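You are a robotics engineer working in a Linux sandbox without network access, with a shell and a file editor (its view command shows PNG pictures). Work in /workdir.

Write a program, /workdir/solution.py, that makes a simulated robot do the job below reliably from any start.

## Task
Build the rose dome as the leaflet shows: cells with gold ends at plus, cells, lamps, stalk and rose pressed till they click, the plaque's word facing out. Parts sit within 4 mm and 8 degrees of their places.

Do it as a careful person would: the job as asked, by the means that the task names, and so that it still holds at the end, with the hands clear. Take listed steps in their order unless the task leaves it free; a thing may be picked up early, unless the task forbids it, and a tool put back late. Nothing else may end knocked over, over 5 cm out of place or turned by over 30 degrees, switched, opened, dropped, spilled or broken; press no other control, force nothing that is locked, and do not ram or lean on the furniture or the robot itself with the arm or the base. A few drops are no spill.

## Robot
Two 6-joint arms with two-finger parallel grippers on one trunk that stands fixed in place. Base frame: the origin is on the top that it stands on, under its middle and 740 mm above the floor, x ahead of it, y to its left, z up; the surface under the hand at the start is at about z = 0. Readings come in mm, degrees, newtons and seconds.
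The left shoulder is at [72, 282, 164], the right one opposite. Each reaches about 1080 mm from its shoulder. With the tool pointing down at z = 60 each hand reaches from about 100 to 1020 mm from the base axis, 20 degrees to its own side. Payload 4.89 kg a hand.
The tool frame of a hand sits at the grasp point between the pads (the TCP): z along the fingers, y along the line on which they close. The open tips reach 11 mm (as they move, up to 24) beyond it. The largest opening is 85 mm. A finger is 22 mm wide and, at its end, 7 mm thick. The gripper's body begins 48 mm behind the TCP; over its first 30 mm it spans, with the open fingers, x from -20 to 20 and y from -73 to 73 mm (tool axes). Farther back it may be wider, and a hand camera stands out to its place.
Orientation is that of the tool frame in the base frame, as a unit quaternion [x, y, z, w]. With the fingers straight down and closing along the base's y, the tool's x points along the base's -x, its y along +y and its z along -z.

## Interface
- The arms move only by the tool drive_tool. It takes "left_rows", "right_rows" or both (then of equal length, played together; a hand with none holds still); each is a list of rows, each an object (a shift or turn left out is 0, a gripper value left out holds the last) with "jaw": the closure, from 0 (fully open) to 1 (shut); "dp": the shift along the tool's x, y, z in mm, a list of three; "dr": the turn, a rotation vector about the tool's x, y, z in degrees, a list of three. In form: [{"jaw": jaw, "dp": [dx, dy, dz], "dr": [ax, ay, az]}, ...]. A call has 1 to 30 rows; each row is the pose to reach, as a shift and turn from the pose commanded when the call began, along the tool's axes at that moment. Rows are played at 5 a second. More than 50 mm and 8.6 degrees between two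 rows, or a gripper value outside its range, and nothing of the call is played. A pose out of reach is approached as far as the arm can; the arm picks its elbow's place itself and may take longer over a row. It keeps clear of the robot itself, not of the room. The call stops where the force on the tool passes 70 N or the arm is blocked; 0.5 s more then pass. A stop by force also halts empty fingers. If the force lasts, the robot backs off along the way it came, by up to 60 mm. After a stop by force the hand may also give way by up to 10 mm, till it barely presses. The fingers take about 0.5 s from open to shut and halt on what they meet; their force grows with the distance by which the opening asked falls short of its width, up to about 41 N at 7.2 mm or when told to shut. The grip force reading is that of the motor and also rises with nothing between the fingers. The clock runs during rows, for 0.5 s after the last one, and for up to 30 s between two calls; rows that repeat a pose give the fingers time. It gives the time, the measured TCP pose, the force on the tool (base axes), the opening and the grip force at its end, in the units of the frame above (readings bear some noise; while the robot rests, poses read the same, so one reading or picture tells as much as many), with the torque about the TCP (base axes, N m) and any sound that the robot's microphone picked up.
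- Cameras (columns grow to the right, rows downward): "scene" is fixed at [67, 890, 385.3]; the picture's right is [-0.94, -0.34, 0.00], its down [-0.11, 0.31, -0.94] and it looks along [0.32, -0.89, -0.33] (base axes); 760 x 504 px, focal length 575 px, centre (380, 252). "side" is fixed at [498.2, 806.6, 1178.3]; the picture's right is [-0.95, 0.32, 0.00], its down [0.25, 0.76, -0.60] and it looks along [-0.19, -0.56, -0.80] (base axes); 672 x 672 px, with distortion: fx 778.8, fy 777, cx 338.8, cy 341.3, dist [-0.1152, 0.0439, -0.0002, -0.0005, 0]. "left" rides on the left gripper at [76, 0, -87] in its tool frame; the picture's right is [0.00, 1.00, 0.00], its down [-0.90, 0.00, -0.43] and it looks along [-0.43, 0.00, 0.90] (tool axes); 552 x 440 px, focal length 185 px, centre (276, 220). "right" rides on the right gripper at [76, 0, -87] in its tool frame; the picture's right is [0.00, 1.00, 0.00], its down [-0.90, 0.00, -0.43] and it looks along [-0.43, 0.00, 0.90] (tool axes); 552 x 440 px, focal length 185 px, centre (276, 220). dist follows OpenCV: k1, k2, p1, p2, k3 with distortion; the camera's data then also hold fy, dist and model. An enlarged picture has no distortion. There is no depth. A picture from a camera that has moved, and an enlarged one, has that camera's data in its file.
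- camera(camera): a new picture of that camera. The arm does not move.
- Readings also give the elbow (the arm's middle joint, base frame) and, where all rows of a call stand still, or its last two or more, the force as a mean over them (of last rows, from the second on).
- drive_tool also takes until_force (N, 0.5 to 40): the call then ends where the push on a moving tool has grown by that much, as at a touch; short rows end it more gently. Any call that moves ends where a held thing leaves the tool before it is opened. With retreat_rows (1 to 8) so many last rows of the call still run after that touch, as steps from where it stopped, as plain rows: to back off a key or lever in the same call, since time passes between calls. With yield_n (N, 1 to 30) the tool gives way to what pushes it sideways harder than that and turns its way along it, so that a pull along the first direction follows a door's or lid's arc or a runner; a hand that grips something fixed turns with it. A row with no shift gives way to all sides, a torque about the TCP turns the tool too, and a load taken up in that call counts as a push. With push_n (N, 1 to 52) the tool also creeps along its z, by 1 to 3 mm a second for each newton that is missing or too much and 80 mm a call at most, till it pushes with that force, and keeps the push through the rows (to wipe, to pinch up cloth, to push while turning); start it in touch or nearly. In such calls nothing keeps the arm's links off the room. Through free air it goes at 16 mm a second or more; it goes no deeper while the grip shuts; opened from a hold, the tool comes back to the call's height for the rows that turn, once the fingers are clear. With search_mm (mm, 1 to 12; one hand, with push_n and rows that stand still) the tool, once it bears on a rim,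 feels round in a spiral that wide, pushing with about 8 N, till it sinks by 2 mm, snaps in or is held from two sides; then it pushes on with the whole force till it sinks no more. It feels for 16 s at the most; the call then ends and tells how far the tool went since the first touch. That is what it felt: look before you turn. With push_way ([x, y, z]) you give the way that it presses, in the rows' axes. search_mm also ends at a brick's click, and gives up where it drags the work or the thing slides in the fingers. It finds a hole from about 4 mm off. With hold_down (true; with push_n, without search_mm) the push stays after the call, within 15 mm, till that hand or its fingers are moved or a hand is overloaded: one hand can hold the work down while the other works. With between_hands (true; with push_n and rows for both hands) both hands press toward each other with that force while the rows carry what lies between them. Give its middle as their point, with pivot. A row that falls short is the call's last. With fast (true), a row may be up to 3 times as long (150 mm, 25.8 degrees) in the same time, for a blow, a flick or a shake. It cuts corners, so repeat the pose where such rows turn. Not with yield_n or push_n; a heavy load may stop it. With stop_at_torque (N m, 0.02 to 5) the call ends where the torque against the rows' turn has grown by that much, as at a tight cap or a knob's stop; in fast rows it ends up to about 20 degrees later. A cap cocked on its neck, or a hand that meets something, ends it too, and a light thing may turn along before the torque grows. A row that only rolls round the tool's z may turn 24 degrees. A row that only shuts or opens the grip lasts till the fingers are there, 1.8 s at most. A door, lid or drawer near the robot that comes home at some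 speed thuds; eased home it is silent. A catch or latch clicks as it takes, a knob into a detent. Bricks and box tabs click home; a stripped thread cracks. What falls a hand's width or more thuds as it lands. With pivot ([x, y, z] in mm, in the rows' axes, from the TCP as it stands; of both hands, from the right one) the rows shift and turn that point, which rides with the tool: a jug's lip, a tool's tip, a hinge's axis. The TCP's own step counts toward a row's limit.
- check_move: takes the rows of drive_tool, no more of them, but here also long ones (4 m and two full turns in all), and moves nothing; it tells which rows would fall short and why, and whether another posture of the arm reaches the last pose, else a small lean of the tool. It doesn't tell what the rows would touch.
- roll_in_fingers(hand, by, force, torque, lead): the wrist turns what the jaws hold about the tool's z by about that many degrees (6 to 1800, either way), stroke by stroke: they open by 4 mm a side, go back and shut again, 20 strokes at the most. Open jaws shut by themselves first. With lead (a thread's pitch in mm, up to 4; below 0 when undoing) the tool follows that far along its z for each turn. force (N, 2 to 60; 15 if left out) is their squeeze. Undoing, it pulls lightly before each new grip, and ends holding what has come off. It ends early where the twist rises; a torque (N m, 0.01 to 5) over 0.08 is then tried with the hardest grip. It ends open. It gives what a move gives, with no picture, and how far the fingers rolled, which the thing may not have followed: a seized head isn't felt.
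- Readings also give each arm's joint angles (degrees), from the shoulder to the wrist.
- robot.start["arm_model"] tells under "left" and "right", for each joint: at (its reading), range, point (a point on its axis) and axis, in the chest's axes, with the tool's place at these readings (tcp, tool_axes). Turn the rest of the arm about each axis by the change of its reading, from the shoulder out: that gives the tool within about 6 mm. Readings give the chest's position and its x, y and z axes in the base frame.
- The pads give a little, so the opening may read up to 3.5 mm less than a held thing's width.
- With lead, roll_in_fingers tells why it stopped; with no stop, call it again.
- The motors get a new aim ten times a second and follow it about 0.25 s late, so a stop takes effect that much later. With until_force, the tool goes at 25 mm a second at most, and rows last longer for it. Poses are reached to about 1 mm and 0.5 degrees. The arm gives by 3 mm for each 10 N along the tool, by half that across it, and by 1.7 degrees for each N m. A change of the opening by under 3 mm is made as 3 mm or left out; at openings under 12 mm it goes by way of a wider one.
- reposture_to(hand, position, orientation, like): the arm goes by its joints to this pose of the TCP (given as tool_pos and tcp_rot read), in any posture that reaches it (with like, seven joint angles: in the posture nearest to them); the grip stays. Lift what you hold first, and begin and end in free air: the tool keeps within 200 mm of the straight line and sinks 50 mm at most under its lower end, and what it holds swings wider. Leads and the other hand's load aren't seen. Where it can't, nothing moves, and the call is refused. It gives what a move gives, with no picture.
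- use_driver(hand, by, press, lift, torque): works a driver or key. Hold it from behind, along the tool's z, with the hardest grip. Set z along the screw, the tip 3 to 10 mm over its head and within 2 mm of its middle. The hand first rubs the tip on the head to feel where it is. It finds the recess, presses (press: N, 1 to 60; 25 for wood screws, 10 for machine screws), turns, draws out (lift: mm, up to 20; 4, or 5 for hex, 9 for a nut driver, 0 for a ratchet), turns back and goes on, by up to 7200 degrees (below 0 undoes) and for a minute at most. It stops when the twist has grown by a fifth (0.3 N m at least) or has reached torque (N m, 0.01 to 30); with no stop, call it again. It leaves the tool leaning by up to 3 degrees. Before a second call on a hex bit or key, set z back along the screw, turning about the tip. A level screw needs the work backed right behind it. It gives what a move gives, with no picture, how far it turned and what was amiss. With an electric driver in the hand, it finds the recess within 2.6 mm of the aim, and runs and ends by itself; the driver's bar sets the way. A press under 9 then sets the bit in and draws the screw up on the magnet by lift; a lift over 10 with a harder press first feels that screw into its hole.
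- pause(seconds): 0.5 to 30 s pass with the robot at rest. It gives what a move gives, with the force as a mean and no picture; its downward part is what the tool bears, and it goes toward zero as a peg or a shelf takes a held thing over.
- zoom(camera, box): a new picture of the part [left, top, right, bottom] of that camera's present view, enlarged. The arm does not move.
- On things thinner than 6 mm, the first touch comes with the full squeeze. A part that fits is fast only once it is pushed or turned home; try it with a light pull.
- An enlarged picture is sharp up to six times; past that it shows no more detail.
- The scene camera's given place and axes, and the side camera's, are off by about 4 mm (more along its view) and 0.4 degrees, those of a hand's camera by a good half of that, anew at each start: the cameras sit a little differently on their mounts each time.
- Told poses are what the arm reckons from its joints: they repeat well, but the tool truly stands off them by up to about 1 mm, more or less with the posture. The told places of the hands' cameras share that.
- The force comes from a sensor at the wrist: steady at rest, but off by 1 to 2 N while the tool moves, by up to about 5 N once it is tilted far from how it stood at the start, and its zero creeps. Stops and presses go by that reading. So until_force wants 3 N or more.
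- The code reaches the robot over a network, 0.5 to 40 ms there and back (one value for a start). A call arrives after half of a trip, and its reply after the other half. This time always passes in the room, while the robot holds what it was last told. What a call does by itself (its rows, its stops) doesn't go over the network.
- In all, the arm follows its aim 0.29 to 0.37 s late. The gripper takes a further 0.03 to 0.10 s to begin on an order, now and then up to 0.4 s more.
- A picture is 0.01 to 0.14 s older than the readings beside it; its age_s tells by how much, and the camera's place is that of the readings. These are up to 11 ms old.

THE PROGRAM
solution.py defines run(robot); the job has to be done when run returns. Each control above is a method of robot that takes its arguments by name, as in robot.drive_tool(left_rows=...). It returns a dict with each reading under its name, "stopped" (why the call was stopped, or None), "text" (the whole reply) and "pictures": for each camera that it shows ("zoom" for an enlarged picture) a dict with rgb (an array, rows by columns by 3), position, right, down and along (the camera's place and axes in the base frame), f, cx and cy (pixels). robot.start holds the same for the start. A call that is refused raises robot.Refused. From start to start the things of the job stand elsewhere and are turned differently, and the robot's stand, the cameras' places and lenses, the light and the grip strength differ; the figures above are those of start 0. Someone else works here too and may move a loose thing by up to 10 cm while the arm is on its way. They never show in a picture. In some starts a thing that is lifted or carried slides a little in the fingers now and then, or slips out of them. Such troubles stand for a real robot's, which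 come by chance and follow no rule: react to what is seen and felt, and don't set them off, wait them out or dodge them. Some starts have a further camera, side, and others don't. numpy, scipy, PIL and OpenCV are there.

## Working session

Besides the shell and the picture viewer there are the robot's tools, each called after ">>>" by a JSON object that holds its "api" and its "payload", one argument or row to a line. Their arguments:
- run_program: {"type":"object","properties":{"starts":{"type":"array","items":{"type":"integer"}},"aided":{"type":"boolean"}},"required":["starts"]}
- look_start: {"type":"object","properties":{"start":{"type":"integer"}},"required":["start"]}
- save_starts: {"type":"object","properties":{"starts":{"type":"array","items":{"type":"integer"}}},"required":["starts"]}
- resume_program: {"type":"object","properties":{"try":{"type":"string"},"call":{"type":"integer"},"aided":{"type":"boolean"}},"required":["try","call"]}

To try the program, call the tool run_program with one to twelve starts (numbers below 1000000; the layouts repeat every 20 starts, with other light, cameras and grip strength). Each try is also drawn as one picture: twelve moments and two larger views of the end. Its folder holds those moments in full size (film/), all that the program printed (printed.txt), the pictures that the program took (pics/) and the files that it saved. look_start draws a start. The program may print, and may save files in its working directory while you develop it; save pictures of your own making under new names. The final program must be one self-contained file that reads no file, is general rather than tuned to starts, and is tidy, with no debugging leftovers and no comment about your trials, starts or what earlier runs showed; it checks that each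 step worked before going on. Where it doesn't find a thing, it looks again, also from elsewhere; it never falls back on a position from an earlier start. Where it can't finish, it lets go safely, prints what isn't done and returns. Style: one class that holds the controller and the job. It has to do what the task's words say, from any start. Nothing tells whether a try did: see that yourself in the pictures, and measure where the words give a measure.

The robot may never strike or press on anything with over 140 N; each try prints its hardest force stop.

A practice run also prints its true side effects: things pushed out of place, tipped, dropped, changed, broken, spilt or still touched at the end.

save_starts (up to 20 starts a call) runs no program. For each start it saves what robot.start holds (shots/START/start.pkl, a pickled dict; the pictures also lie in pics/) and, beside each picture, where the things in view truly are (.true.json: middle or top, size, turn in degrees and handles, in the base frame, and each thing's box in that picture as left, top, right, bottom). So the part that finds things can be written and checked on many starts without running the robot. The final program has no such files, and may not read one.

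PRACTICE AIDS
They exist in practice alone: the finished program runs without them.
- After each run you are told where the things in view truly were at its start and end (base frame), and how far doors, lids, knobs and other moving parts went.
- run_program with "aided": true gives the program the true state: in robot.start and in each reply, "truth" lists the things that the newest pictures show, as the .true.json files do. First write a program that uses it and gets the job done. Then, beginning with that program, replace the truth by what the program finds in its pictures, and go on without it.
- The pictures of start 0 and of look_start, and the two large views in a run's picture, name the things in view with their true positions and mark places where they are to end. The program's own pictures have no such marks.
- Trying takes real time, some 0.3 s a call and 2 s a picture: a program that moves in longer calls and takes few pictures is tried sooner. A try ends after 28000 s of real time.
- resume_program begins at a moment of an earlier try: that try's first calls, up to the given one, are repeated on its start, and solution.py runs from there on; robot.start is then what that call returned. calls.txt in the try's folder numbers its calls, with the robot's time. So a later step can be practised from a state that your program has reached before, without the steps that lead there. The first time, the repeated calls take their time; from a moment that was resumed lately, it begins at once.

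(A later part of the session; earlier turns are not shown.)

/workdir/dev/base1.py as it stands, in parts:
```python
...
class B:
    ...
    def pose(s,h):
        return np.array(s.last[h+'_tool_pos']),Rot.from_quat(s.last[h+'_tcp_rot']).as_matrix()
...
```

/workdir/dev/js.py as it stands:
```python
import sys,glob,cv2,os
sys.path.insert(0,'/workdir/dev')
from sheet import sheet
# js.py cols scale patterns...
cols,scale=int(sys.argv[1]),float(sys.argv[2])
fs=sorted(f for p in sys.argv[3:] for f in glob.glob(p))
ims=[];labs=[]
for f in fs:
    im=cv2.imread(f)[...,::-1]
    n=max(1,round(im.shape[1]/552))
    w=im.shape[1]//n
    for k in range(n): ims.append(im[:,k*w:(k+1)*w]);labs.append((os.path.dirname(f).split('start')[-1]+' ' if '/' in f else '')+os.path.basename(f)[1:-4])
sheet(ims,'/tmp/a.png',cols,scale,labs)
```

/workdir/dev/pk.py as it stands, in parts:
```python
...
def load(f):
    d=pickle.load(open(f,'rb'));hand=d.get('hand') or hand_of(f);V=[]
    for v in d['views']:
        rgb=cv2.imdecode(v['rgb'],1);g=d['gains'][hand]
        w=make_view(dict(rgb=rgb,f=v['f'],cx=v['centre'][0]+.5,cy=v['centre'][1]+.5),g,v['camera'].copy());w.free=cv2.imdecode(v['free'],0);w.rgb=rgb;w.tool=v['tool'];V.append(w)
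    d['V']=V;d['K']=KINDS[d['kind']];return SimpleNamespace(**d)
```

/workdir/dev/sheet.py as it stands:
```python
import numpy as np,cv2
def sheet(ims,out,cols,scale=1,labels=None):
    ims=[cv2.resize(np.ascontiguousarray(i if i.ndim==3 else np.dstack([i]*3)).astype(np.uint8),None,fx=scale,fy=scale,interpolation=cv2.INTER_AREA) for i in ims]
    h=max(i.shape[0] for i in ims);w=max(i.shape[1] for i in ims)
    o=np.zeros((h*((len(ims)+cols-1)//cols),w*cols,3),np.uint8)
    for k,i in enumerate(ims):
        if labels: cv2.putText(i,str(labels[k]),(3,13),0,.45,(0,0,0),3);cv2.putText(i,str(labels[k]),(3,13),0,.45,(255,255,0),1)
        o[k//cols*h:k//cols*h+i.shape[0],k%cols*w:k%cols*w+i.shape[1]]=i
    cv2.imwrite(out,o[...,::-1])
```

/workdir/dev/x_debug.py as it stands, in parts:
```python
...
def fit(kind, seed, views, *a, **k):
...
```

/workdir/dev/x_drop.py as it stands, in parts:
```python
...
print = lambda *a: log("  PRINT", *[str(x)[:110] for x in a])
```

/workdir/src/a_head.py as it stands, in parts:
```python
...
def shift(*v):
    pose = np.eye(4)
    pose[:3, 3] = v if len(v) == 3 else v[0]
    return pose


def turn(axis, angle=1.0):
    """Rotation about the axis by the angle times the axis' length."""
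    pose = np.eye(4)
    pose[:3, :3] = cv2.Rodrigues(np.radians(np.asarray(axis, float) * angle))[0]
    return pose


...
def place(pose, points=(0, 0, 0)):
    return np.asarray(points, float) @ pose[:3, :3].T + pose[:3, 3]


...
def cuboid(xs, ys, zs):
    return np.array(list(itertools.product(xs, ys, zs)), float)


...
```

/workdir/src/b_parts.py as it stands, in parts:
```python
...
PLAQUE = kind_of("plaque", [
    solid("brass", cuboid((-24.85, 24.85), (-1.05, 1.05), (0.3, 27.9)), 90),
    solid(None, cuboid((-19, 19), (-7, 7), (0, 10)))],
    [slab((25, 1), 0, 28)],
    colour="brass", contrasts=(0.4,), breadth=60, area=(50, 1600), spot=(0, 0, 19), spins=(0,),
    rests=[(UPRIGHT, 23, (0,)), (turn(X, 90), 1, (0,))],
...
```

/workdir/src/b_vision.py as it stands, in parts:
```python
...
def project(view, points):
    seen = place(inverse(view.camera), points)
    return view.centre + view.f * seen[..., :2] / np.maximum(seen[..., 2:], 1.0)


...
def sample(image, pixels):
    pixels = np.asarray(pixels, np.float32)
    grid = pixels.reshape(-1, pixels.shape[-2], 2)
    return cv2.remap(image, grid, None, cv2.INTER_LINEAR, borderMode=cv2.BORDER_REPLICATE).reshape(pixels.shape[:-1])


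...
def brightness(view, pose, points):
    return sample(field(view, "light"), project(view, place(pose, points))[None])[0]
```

```bash
cd /workdir && ls runs | tail -12; for r in runs/044*; do echo == $r; grep -E "@@|PRINT" $r/log.txt | cut -c1-150 | head -40; done | head -150; cat dev/ov.py
```

```text
041_start68
042_start61
043_start69
043_start70
043_start76
043_start77
043_start78
044_start69
044_start70
044_start76
044_start77
044_start78
== runs/044_start69
  @@ DROP rim cell ['[-0.2 27.2 19.6] r27 tilt 27', '[ 119.  -322.8   14.6] r344 tilt 11']
  PRINT Trying again: let fall on purpose: cell
  PRINT Trying again: the cell does not click home
  PRINT Trying again: the cell does not click home
  PRINT Trying again: the cell does not click home
  PRINT Trying again: the cell does not click home
  PRINT Trying again: the cell does not click home
  PRINT Trying again: the cell does not click home
  @@ FAILED the cell could not be fitted
  @@ left cell ['[-0.6 29.  19. ] r29 tilt 18', '[ 118.7 -325.    15. ] r346 tilt 11']
  @@ DROP hover cell ['[-0.4 28.5 18.8] r29 tilt 18', '[ -0.1 -27.5  19.8] r27 tilt 58']
  PRINT Trying again: let fall on purpose: cell
  PRINT Trying again: the cell does not click home
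  PRINT Trying again: the cell does not click home
  PRINT Trying again: the cell can't be taken as it lies
  PRINT Trying again: the cell does not click home
  PRINT Trying again: the cell can't be taken as it lies
  PRINT Trying again: the cell can't be taken as it lies
  @@ FAILED the cell could not be fitted
  @@ left cell ['[ -1.1 -27.   19.1] r27 tilt 40', '[-0.5 29.  19.1] r29 tilt 18']
  @@ DROP overhead deck ['[ 1.2 -1.  38.1] r2 tilt 6']
  PRINT Trying again: let fall on purpose: deck
  PRINT Trying again: the deck does not go into its place
  PRINT Trying again: the deck does not go into its place
  PRINT Trying again: the deck does not go into its place
  PRINT Trying again: the deck is no longer where it was
  PRINT Trying again: the deck does not go into its place
  PRINT Trying again: the deck does not go into its place
  @@ FAILED the deck could not be fitted
  @@ left deck ['[-133.7 -106.4    9.2] r171 tilt 0']
  PRINT Giving up: the deck could not be fitted
  PRINT Not fitted: cell, cell, deck, lamp, lamp, stalk, collar, rose, plaque, dome
== runs/044_start70
  @@ DROP hover cell ['[ 0.5 28.4 20. ] r28 tilt 14', '[-333.2  -13.3   15. ] r333 tilt 11']
  PRINT Trying again: let fall on purpose: cell
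  PRINT Trying again: the cell does not click home
  PRINT Trying again: the cell does not click home
  PRINT Trying again: the cell does not click home
  PRINT Trying again: the cell does not click home
  PRINT Trying again: the cell does not click home
  PRINT Trying again: the cell does not click home
  @@ FAILED the cell could not be fitted
  @@ left cell ['[ 0.8 28.1 18.4] r28 tilt 21', '[-333.8  -16.6   14.4] r334 tilt 11']
  @@ DROP overhead cell ['[  0.7 -28.6  19.4] r29 tilt 31', '[ 0.8 28.1 18.4] r28 tilt 21']
  PRINT Trying again: let fall on purpose: cell
  PRINT Trying again: the cell does not click home
  PRINT Trying again: the cell does not click home
  PRINT Trying again: the cell does not click home
  PRINT Trying again: the cell does not click home
  PRINT Trying again: the cell does not click home
  PRINT Trying again: the cell does not click home
  @@ FAILED the cell could not be fitted
  @@ left cell ['[ 1.1 28.5 20. ] r28 tilt 21', '[  0.8 -27.1  19. ] r27 tilt 41']
  @@ DROP lift deck ['[-312.8  152.8   17. ] r348 tilt 0']
  PRINT Trying again: let fall on purpose: deck
  PRINT Trying again: the deck is no longer where it was
  PRINT Trying again: the deck does not go into its place
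  PRINT Trying again: the deck does not go into its place
  PRINT Trying again: the deck does not go into its place
  PRINT Trying again: the deck does not go into its place
  PRINT Trying again: the deck does not go into its place
  @@ FAILED the deck could not be fitted
  @@ left deck ['[-30.4 143.2   9.1] r146 tilt 0']
  PRINT Giving up: the deck could not be fitted
  PRINT Not fitted: cell, cell, deck, lamp, lamp, stalk, collar, rose, plaque, dome
== runs/044_start76
  @@ DROP overhead cell ['[276.  223.2  15. ] r355 tilt 11', '[-0.4 27.2 19. ] r27 tilt 10']
  PRINT Trying again: let fall on purpose: cell
  @@ ok cell
  @@ DROP lift cell ['[-0.4 26.7 13.2] r27 tilt 13', '[274.6 225.6  15.2] r355 tilt 28']
  PRINT Trying again: let fall on purpose: cell
  @@ ok cell
  @@ DROP carry deck ['[191.   -7.2  16.9] r191 tilt 0']
  PRINT Trying again: let fall on purpose: deck
  @@ ok deck
  @@ DROP rim lamp ['[342.2 200.4  15. ] r397 tilt 90', '[-39.8   0.6  43. ] r40 tilt 27']
  PRINT Trying again: let fall on purpose: lamp
  @@ ok lamp
  @@ DROP hover lamp ['[41.8 34.1 34. ] r54 tilt 89', '[-36.6  -1.9  35. ] r37 tilt 0']
  PRINT Trying again: let fall on purpose: lamp
  @@ ok lamp
  @@ DROP overhead stalk ['[-0.1 -0.  67.2] r0 tilt 0']
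  PRINT Trying again: let fall on purpose: stalk
  @@ ok stalk
  @@ DROP lift collar ['[-151.7 -118.    17.1] r192 tilt 0']
  PRINT Trying again: let fall on purpose: collar
  @@ ok collar
  @@ DROP carry rose ['[-96.3  17.6  27.1] r98 tilt 28']
  PRINT Trying again: let fall on purpose: rose
  PRINT Trying again: the rose is not where it seemed to be
  PRINT Trying again: the rose does not go into its place
  PRINT Trying again: the rose is no longer where it was
  PRINT Trying again: the rose is no longer where it was
  PRINT Trying again: the rose does not go into its place
  @@ ok rose
  @@ DROP rim plaque ['[  2.5 -83.4  29.2] r83 tilt 16']
  PRINT Trying again: let fall on purpose: plaque
  PRINT Trying again: the plaque is not where it seemed to be
  PRINT Trying again: the plaque is not where it seemed to be
  PRINT Trying again: the plaque is not where it seemed to be
  PRINT Trying again: the plaque is not where it seemed to be
  PRINT Trying again: the plaque is not where it seemed to be
  PRINT Trying again: the plaque can't be taken as it lies
  @@ FAILED the plaque could not be fitted
  @@ left plaque ['[  2.8 -78.   25.2] r78 tilt 48']
  @@ DROP hover dome ['[ -1.3   1.7 103.7] r2 tilt 0']
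== runs/044_start77
  @@ DROP lift cell ['[ 92.8 249.7  15. ] r266 tilt 21', '[158.  311.9  15. ] r350 tilt 11']
  PRINT Trying again: let fall on purpose: cell
  @@ ok cell
  @@ DROP carry cell ['[ 0.1 28.6 13.4] r29 tilt 36', '[ 76.  111.6   7.4] r135 tilt 69']
  PRINT Trying again: let fall on purpose: cell
  @@ ok cell
  @@ DROP rim deck ['[ 4.   1.2 39. ] r4 tilt 0']
  PRINT Trying again: let fall on purpose: deck
  @@ ok deck
  @@ DROP hover lamp ['[-46.3  -8.4  34.7] r47 tilt 90', '[184.3 282.3  14.7] r337 tilt 90']
  PRINT Trying again: let fall on purpose: lamp
  @@ ok lamp
  @@ DROP overhead lamp ['[-35.6  -0.8  34.8] r36 tilt 1', '[103.4 -20.9   6.8] r105 tilt 90']
  PRINT Trying again: let fall on purpose: lamp
  @@ ok lamp
  @@ DROP lift stalk ['[-114.2 -194.    48.3] r225 tilt 0']
  PRINT Trying again: let fall on purpose: stalk
  @@ ok stalk
  @@ DROP carry collar ['[-168.1 -299.4   17.2] r343 tilt 0']
  PRINT Trying again: let fall on purpose: collar
  @@ ok collar
  @@ DROP rim rose ['[127.4  71.6  19.9] r146 tilt 73']
  PRINT Trying again: let fall on purpose: rose
  @@ ok rose
  @@ DROP hover plaque ['[  2.9 -74.3  26. ] r74 tilt 44']
  PRINT Trying again: let fall on purpose: plaque
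  PRINT Trying again: the plaque can't be taken as it lies
  PRINT Trying again: the plaque can't be taken as it lies
  PRINT Trying again: the plaque can't be taken as it lies
  PRINT Trying again: the plaque can't be taken as it lies
  PRINT Trying again: the plaque can't be taken as it lies
  PRINT Trying again: the plaque can't be taken as it lies
  @@ FAILED the plaque could not be fitted
  @@ left plaque ['[  2.9 -74.3  26. ] r74 tilt 44']
  @@ DROP overhead dome ['[ -3.4   3.3 110. ] r5 tilt 2']
  PRINT Trying again: let fall on purpose: dome
  @@ FAILED the dome could not be fitted
  @@ left dome ['[ -5.    4.6 110. ] r7 tilt 2']
  PRINT Not fitted: plaque, dome
== runs/044_start78
  @@ DROP carry cell ['[-356.3 -146.8   15. ] r385 tilt 11', '[-105.8  -66.6    7. ] r125 tilt 180']
  PRINT Trying again: let fall on purpose: cell
import json,glob,sys,time
exec(''.join(open('/workdir/src/'+f).read() for f in ('a_head.py','b_vision.py','b_parts.py')))
np.set_printoptions(precision=1,suppress=True,linewidth=200)
def pics(run):
    out=[]
    for f in sorted(glob.glob('/workdir/runs/%s/pics/*_zoom.json'%run),key=lambda f:int(f.split('/')[-1].split('_')[0])):
        d=json.load(open(f));d['file']=f[:-4]+'png';d['position']=np.array(d['position']);out.append(d)
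    return out
def rgb(d): return dict(d,rgb=cv2.imread(d['file'])[...,::-1].copy())
def overviews(run):
    P=pics(run);i=0
    while i<len(P)-3:
        if P[i]['position'][2]>480 and all(length(P[i+k]['position']-P[i]['position'])<1 for k in range(4)):
            p=stitched([rgb(d) for d in P[i:i+4]]);g=white_balance(p['rgb']);v=make_view(p,g,camera_pose(p));v.rgb=p['rgb'];v.gains=g;v.file=P[i]['file'];yield v;i+=4
        else: i+=1
```

```bash
cd /workdir && grep -n -E "examine cell|in_place cell|press_from|DROP|can't be taken|search_base cell" runs/044_start69/log.txt | cut -c1-190 | sed -n 1,70p; ls runs/044_start69/k*examine_cell* | head -20
```

```text
23:  #66 examine cell sup 0.83 moved [-2.8 -0.  -0.8] [-0.  -2.5 -2. ] [226.2 317.7  14.8] err [ 0.2 -0.3 -0.2] tilt 90.5/11
24:  #66 examine cell sup 0.83 moved [-0. -0. -0.] [ 0.  -0.   6.1] [226.2 317.7  14.8] err [ 0.2 -0.3 -0.2] tilt 90.6/11
43:  @@ DROP rim cell ['[-0.2 27.2 19.6] r27 tilt 27', '[ 119.  -322.8   14.6] r344 tilt 11']
51:#102 t137 r126 search_base cell
52:  #113 search_base cell sup 0.68 moved [-0.8 -0.   0.6] [1.4 8.  0.1] [318.2  52.3  17.7] err [-0.8 -0.7 -2.3] tilt 98.0/27
53:  #122 examine cell sup 0.85 moved [1.2 0.4 0.5] [  0.9  -1.1 -11.7] [318.9  53.1  20. ] err [-0.1  0.1  0. ] tilt 106.7/27
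54:  #122 examine cell sup 0.84 moved [0.1 0.  0. ] [0.  0.1 5.5] [318.9  53.1  20.1] err [-0.1  0.1  0.1] tilt 106.7/27
57:  #124 in_place cell sup 0.62 moved [-0.   0.8  1.1] [ 1.7  8.4 -1.7] [318.2  51.6  17.4] err [-0.8 -1.4 -2.6] tilt 98.4/27
58:#124 t161 r144 press_from_above left cell
82:#149 t208 r193 search_base cell
83:  #158 search_base cell sup 0.75 moved [-2.2  0.7  0.2] [2.4 6.7 0.4] [319.1  51.7  18.6] err [-0.9 -0.3 -0.4] tilt 96.7/24
84:  #167 examine cell sup 0.86 moved [1.3 0.4 0.2] [ 0.4 -1.8 13.1] [319.3  52.1  19.5] err [-0.7  0.1  0.5] tilt 104.8/24
85:  #167 examine cell sup 0.83 moved [-0. -0. -0.] [-0.   0.2  6.2] [319.3  52.1  19.5] err [-0.7  0.1  0.5] tilt 105.0/24
88:  #169 in_place cell sup 0.67 moved [-0.3  0.9  1. ] [ 2.1  8.  -2. ] [318.7  51.1  17.8] err [-1.3 -0.9 -1.2] tilt 98.0/24
89:#169 t231 r210 press_from_above left cell
113:#194 t278 r258 search_base cell
114:  #203 search_base cell sup 0.79 moved [-1.7  1.2  0.4] [2.4 8.5 0.3] [319.3  50.8  18.2] err [-0.7 -0.2 -0.8] tilt 98.5/21
115:  #212 examine cell sup 0.86 moved [-1.  -0.8 -0.5] [-2.6  6.3  3.7] [319.7  51.6  19.3] err [-0.3  0.6  0.3] tilt 104.6/21
116:  #212 examine cell sup 0.86 moved [0. 0. 0.] [-0.  -0.  10.8] [319.7  51.6  19.3] err [-0.3  0.6  0.3] tilt 104.6/21
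119:  #214 in_place cell sup 0.66 moved [-0.3  1.2  0.9] [ 1.8  8.5 -1.7] [319.3  50.6  17.7] err [-0.7 -0.4 -1.3] tilt 98.5/21
120:#214 t300 r276 press_from_above left cell
145:#240 t351 r330 search_base cell
146:  #249 search_base cell sup 0.72 moved [-2.6  0.7  0.2] [2.4 6.7 0.2] [320.1  51.1  18.9] err [ 0.1  0.1 -0.1] tilt 96.7/18
147:  #258 examine cell sup 0.84 moved [1.5 0.4 0.4] [ 0.4 -1.5 -9.5] [320.   51.3  19.5] err [-0.   0.3  0.5] tilt 105.0/18
148:  #258 examine cell sup 0.82 moved [-0. -0.  0.] [-0.2  0.3 -9.8] [320.   51.3  19.6] err [-0.   0.3  0.6] tilt 104.9/18
151:  #260 in_place cell sup 0.7 moved [-0.1  1.3  0.8] [ 1.6  9.2 -1.6] [319.7  50.3  17.6] err [-0.3 -0.7 -1.4] tilt 99.2/18
152:#260 t373 r349 press_from_above left cell
177:#286 t423 r398 search_base cell
178:  #295 search_base cell sup 0.74 moved [-1.5  0.9 -0. ] [2.3 6.9 0.4] [320.5  50.6  18. ] err [-0.5 -0.4 -1. ] tilt 96.9/18
179:  #304 examine cell sup 0.85 moved [1.2 0.5 0.2] [ 0.5 -1.7 -9.2] [320.6  50.9  19.3] err [-0.4 -0.1  0.3] tilt 105.0/18
180:  #304 examine cell sup 0.84 moved [-0.1 -0.  -0. ] [-0.   0.4 10.8] [320.6  50.9  19.4] err [-0.4 -0.1  0.4] tilt 105.3/18
183:  #306 in_place cell sup 0.68 moved [-0.1  1.3  0.9] [ 1.6  9.3 -1.6] [320.1  49.8  17.4] err [-0.9 -1.2 -1.6] tilt 99.2/18
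184:#306 t445 r416 press_from_above left cell
208:#331 t493 r465 search_base cell
209:  #340 search_base cell sup 0.72 moved [-1.4  1.   0.5] [2.5 6.9 0.3] [320.5  50.1  17.8] err [-0.5  0.1 -1.2] tilt 96.9/18
210:  #349 examine cell sup 0.84 moved [0.9 0.3 0.1] [ 0.2 -1.4 -0.3] [321.1  50.6  19.4] err [0.1 0.6 0.4] tilt 104.7/18
211:  #349 examine cell sup 0.82 moved [ 0.  0. -0.] [ 0.  -0.2 -1.6] [321.1  50.5  19.4] err [0.1 0.5 0.4] tilt 104.6/18
214:  #351 in_place cell sup 0.7 moved [0.  1.3 1. ] [ 1.6  9.2 -1.6] [320.5  49.7  17.5] err [-0.5 -0.3 -1.5] tilt 99.2/18
215:#351 t515 r483 press_from_above left cell
243:  #390 examine cell sup 0.88 moved [-3.7 -0.1  0.6] [ 0.  -5.1 -7.3] [212.1 406.5  15.2] err [ 0.1 -0.5  0.2] tilt 90.1/11
244:  #390 examine cell sup 0.88 moved [-0.  0. -0.] [-0.  -0.  -7.2] [212.1 406.5  15.2] err [ 0.1 -0.5  0.2] tilt 90.0/11
269:  @@ DROP hover cell ['[-0.4 28.5 18.8] r29 tilt 18', '[ -0.1 -27.5  19.8] r27 tilt 58']
279:#440 t641 r604 search_base cell
280:  #451 search_base cell sup 0.74 moved [-2.1  0.   0.5] [ 2.   9.4 -0.1] [322.4 106.5  18.8] err [-0.6  0.5 -1.2] tilt 99.4/58
281:  #460 examine cell sup 0.78 moved [ 0.4  0.1 -0.3] [ 1.1 -1.9 -2.5] [322.8 106.5  20.1] err [-0.2  0.5  0.1] tilt 103.0/58
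282:  #460 examine cell sup 0.8 moved [-0. -0.  0.] [ 0.1  0.2 -7.4] [322.8 106.4  20.1] err [-0.2  0.4  0.1] tilt 102.7/58
285:  #462 in_place cell sup 0.74 moved [-0.4  1.4  1.6] [ 2.5 10.  -2.6] [321.4 105.1  17.8] err [-1.6 -0.9 -2.2] tilt 99.9/58
286:#462 t667 r624 press_from_above left cell
312:#495 t722 r686 search_base cell
313:  #506 search_base cell sup 0.75 moved [0.  1.1 0. ] [ 0.8  7.6 -0.1] [323.  105.2  16.4] err [-1.   0.2 -2.6] tilt 97.6/46
314:  #515 examine cell sup 0.77 moved [ 0.1 -0.  -0.5] [ 0.1 -1.2  3.6] [323.7 105.3  19.3] err [-0.3  0.3  0.3] tilt 105.1/46
315:  #515 examine cell sup 0.82 moved [0.1 0.  0. ] [ 0.  -0.4 14.8] [323.7 105.3  19.3] err [-0.3  0.3  0.3] tilt 104.7/46
318:  #517 in_place cell sup 0.7 moved [-0.2  1.4  1. ] [ 1.7 10.2 -1.4] [323.  104.1  17.5] err [-1.  -0.9 -1.5] tilt 100.2/46
319:#517 t748 r707 press_from_above left cell
345:#550 t803 r766 search_base cell
346:  #561 search_base cell sup 0.75 moved [-1.7  0.4 -0. ] [-0.5 10.  -0.4] [324.1 105.1  18.1] err [-0.9  0.1 -0.9] tilt 100.0/43
347:  #570 examine cell sup 0.84 moved [1.4 0.3 0.1] [ 0.1 -1.4  0.1] [323.2  48.9  19.4] err [ 0.2 -0.1  0.4] tilt 105.3/18
348:  #570 examine cell sup 0.81 moved [-0.1 -0.   0. ] [-0.2  0.4  5.8] [323.2  49.   19.6] err [ 0.2 -0.   0.6] tilt 105.4/18
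353:  !! fetch the cell can't be taken as it lies
354:  PRINT Trying again: the cell can't be taken as it lies
361:#586 t847 r806 search_base cell
362:  #597 search_base cell sup 0.73 moved [-1.   0.7  0.1] [ 0.2  7.8 -0.2] [324.  104.8  17.4] err [-1.  -0.2 -1.6] tilt 97.8/43
363:  #606 examine cell sup 0.82 moved [ 0.9  0.3 -0.1] [ 0.1 -1.6 15.1] [324.5 104.8  19.5] err [-0.5 -0.2  0.5] tilt 105.2/43
364:  #606 examine cell sup 0.81 moved [-0.1 -0.1 -0. ] [-0.2  0.1 -2.3] [324.5 104.8  19.5] err [-0.5 -0.2  0.5] tilt 105.4/43
367:  #608 in_place cell sup 0.65 moved [-0.   1.4  1. ] [ 1.7  8.8 -1.6] [323.9 103.6  17.4] err [-1.1 -1.4 -1.6] tilt 98.8/43
368:#608 t874 r830 press_from_above left cell
394:#641 t930 r888 search_base cell
395:  #652 search_base cell sup 0.69 moved [-0.5  1.   0.2] [ 0.4  7.2 -0.1] [324.7 104.1  16.9] err [-1.3  0.1 -2.1] tilt 97.2/40
396:  #661 examine cell sup 0.84 moved [0.9 0.4 0.3] [ 0.4 -1.1 -0.8] [323.9  48.5  19.6] err [-0.1  0.5  0.6] tilt 105.6/18
397:  #661 examine cell sup 0.84 moved [0.1 0.2 0.1] [ 0.5 -0.1 -1.3] [323.9  48.5  19.5] err [-0.1  0.5  0.5] tilt 105.3/18
runs/044_start69/k0066_examine_cell.pkl
runs/044_start69/k0122_examine_cell.pkl
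runs/044_start69/k0167_examine_cell.pkl
runs/044_start69/k0212_examine_cell.pkl
runs/044_start69/k0258_examine_cell.pkl
runs/044_start69/k0304_examine_cell.pkl
runs/044_start69/k0349_examine_cell.pkl
runs/044_start69/k0390_examine_cell.pkl
runs/044_start69/k0460_examine_cell.pkl
runs/044_start69/k0515_examine_cell.pkl
runs/044_start69/k0570_examine_cell.pkl
runs/044_start69/k0606_examine_cell.pkl
runs/044_start69/k0661_examine_cell.pkl
runs/044_start69/k0697_examine_cell.pkl
```

```bash
cd /workdir && python3 dev/js.py 4 0.6 'runs/044_start69/v00[89]*examine_cell*' 'runs/044_start69/v01[0-9]*examine_cell*'; ls runs/044_start69/v0*examine_cell* | head
```

```text
runs/044_start69/v0066_examine_cell.jpg
runs/044_start69/v0122_examine_cell.jpg
runs/044_start69/v0167_examine_cell.jpg
runs/044_start69/v0212_examine_cell.jpg
runs/044_start69/v0258_examine_cell.jpg
runs/044_start69/v0304_examine_cell.jpg
runs/044_start69/v0349_examine_cell.jpg
runs/044_start69/v0390_examine_cell.jpg
runs/044_start69/v0460_examine_cell.jpg
runs/044_start69/v0515_examine_cell.jpg
```

```bash
cd /workdir && cat > /tmp/ink.py <<'E'
exec(open('/workdir/dev/pk.py').read())
fs=sorted(glob.glob('/workdir/runs/0[34]*/k*face_word_out*.pkl'))
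print(len(fs))
ims=[]
for f in fs[-40:]:
    d=load(f);v=d.V[0]
    zs=np.arange(27.5,0,-0.25);xs=np.arange(-25,25,0.25)
    P=np.stack([cuboid(xs,(-1,),(z,)) for z in zs])
    px=project(v,place(d.pose,P))
    im=np.dstack([sample(np.ascontiguousarray(v.rgb[...,c]),px) for c in range(3)])
    rows=[brightness(v,d.pose,cuboid(np.linspace(-19,19,60),(-1,),(z,))).std() for z in range(4,27,2)]
    print(f[14:40],np.round(np.array(rows)*100).astype(int))
    ims.append(im)
while len(ims)%8: ims.append(ims[0]*0)
cv2.imwrite('/tmp/a.png',np.vstack([np.hstack(ims[i:i+8]) for i in range(0,len(ims),8)])[...,::-1])
E
python3 /tmp/ink.py
```

```text
26
031_start34/k0462_face_wor [14 10  5  3  4  3  4 34 34 11  2  4]
032_start51/k0574_face_wor [14 12 10  5 10  3  4 40 41 14  3  8]
035_start46/k0579_face_wor [22 24 23 12 11 10  9  7  5  4  3  3]
040_start44/k0544_face_wor [18 15  9  7  9  5  5 46 48 17  4  3]
040_start47/k0510_face_wor [21 18 11  9 11  7  6 48 48 15  5  5]
040_start51/k0465_face_wor [20 18 15 19 20 16 14 49 50 19 12  6]
040_start52/k0675_face_wor [10  8  7  8  6  7 14 23 24 10  8 10]
040_start53/k0513_face_wor [14 11  7  6  5  3  3 35 35 12  2  3]
040_start53/k0594_face_wor [15 10  9  7  9 11 10 12 13 15 15 14]
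040_start53/k0598_face_wor [ 6  5  6  2  3  1  7 46 45  1  1  3]
040_start53/k0643_face_wor [3 4 3 3 3 3 3 3 3 2 2 3]
040_start53/k0647_face_wor [ 4  3  3  3  8  2  2 53 53 11  3  4]
040_start55/k0509_face_wor [21 18  9  9  9  7  6 49 50 14  6  3]
041_start60/k0498_face_wor [21 19 12 10 11  8  7 46 46 15  6  4]
041_start62/k0602_face_wor [15 13 12  5  4  5  5 51 50 13  4  4]
041_start63/k0630_face_wor [19 18  8  9 10  7  6 49 49 13  6  3]
041_start65/k0563_face_wor [22 24 22 10 10  9  7  7  5  5  3  3]
044_start76/k1161_face_wor [18 16 15 13 13 14 14 13 11 10  8  7]
044_start76/k1468_face_wor [18 19 19 19 20 20 20 20 20 20 19 19]
044_start77/k0958_face_wor [21 18  9 13 14 11  9 49 49 16  8  4]
044_start77/k1017_face_wor [28 29 29 30 30 30 31 31 32 33 35 38]
044_start77/k1046_face_wor [22 21 22 21 21 22 21 22 23 23 24 25]
044_start77/k1076_face_wor [27 27 27 28 30 29 29 30 32 33 34 36]
044_start77/k1107_face_wor [30 30 30 31 31 31 31 32 32 32 33 32]
044_start77/k1138_face_wor [32 33 33 33 33 32 32 33 33 33 33 33]
044_start77/k1169_face_wor [35 35 35 35 34 34 34 34 34 34 33 36]
```

View /tmp/a.png

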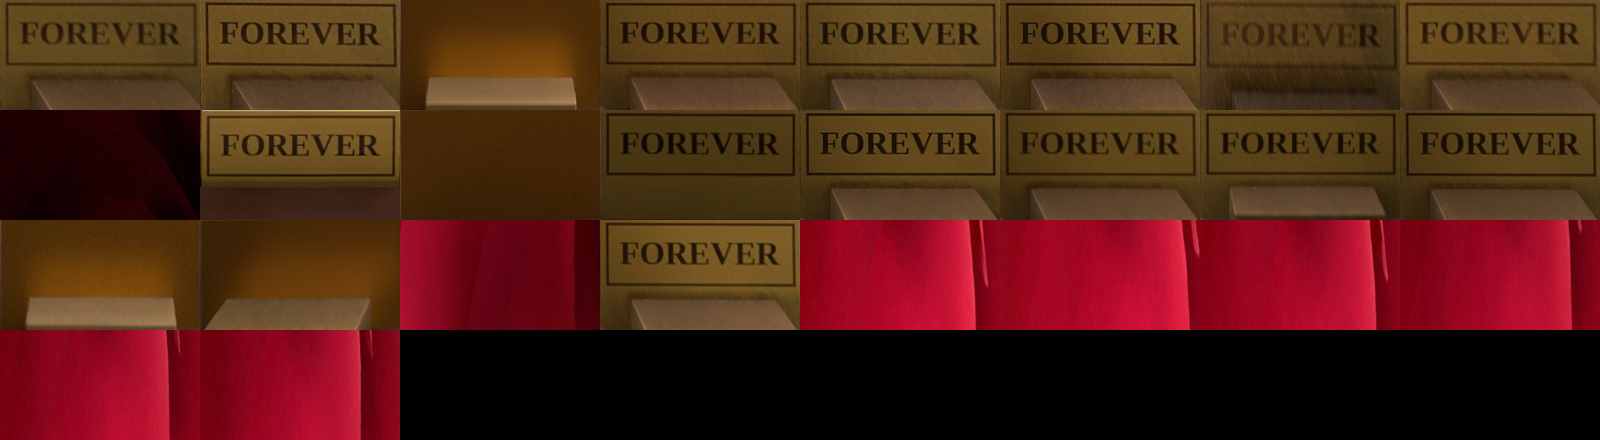

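```bash
cd /workdir && cat > /tmp/ink.py <<'E'
exec(open('/workdir/dev/pk.py').read())
fs=sorted(glob.glob('/workdir/runs/0[34]*/k*face_word_out*.pkl'))
def lettering(view,pose):
    rows=np.stack([brightness(view,pose,cuboid(np.arange(-19,19.1,0.5),(-1,),(z,))) for z in (18,19,20)]).mean(0)
    return np.median(abs(rows[3:]-rows[:-3]))
for f in fs[-40:]:
    d=load(f);v=d.V[0]
    sup=fit(PLAQUE,d.pose,[v],(1,)*6)[1]
    up=shift(0,0,28)@turn(Y,180)
    print(f[14:40],'%.2f  %.3f %.3f'%(sup,lettering(v,d.pose),lettering(v,d.pose@up)))
E
python3 /tmp/ink.py
```

```text
031_start34/k0462_face_wor 1.00  0.375 0.027
032_start51/k0574_face_wor 0.99  0.519 0.022
035_start46/k0579_face_wor 1.00  0.013 0.012
040_start44/k0544_face_wor 0.99  0.564 0.023
040_start47/k0510_face_wor 0.98  0.570 0.032
040_start51/k0465_face_wor 0.99  0.633 0.044
040_start52/k0675_face_wor 0.98  0.223 0.044
040_start53/k0513_face_wor 0.98  0.392 0.026
040_start53/k0594_face_wor 0.00  0.029 0.035
040_start53/k0598_face_wor 0.75  0.573 0.014
040_start53/k0643_face_wor 1.00  0.011 0.013
040_start53/k0647_face_wor 1.00  0.730 0.007
040_start55/k0509_face_wor 1.00  0.618 0.033
041_start60/k0498_face_wor 0.98  0.509 0.024
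041_start62/k0602_face_wor 0.99  0.686 0.019
041_start63/k0630_face_wor 0.98  0.633 0.025
041_start65/k0563_face_wor 1.00  0.021 0.021
044_start76/k1161_face_wor 1.00  0.016 0.015
044_start76/k1468_face_wor 0.00  0.050 0.049
044_start77/k0958_face_wor 0.99  0.569 0.027
044_start77/k1017_face_wor 0.00  0.048 0.049
044_start77/k1046_face_wor 0.00  0.039 0.030
044_start77/k1076_face_wor 0.00  0.063 0.053
044_start77/k1107_face_wor 0.00  0.060 0.051
044_start77/k1138_face_wor 0.00  0.061 0.055
044_start77/k1169_face_wor 0.00  0.059 0.058
```

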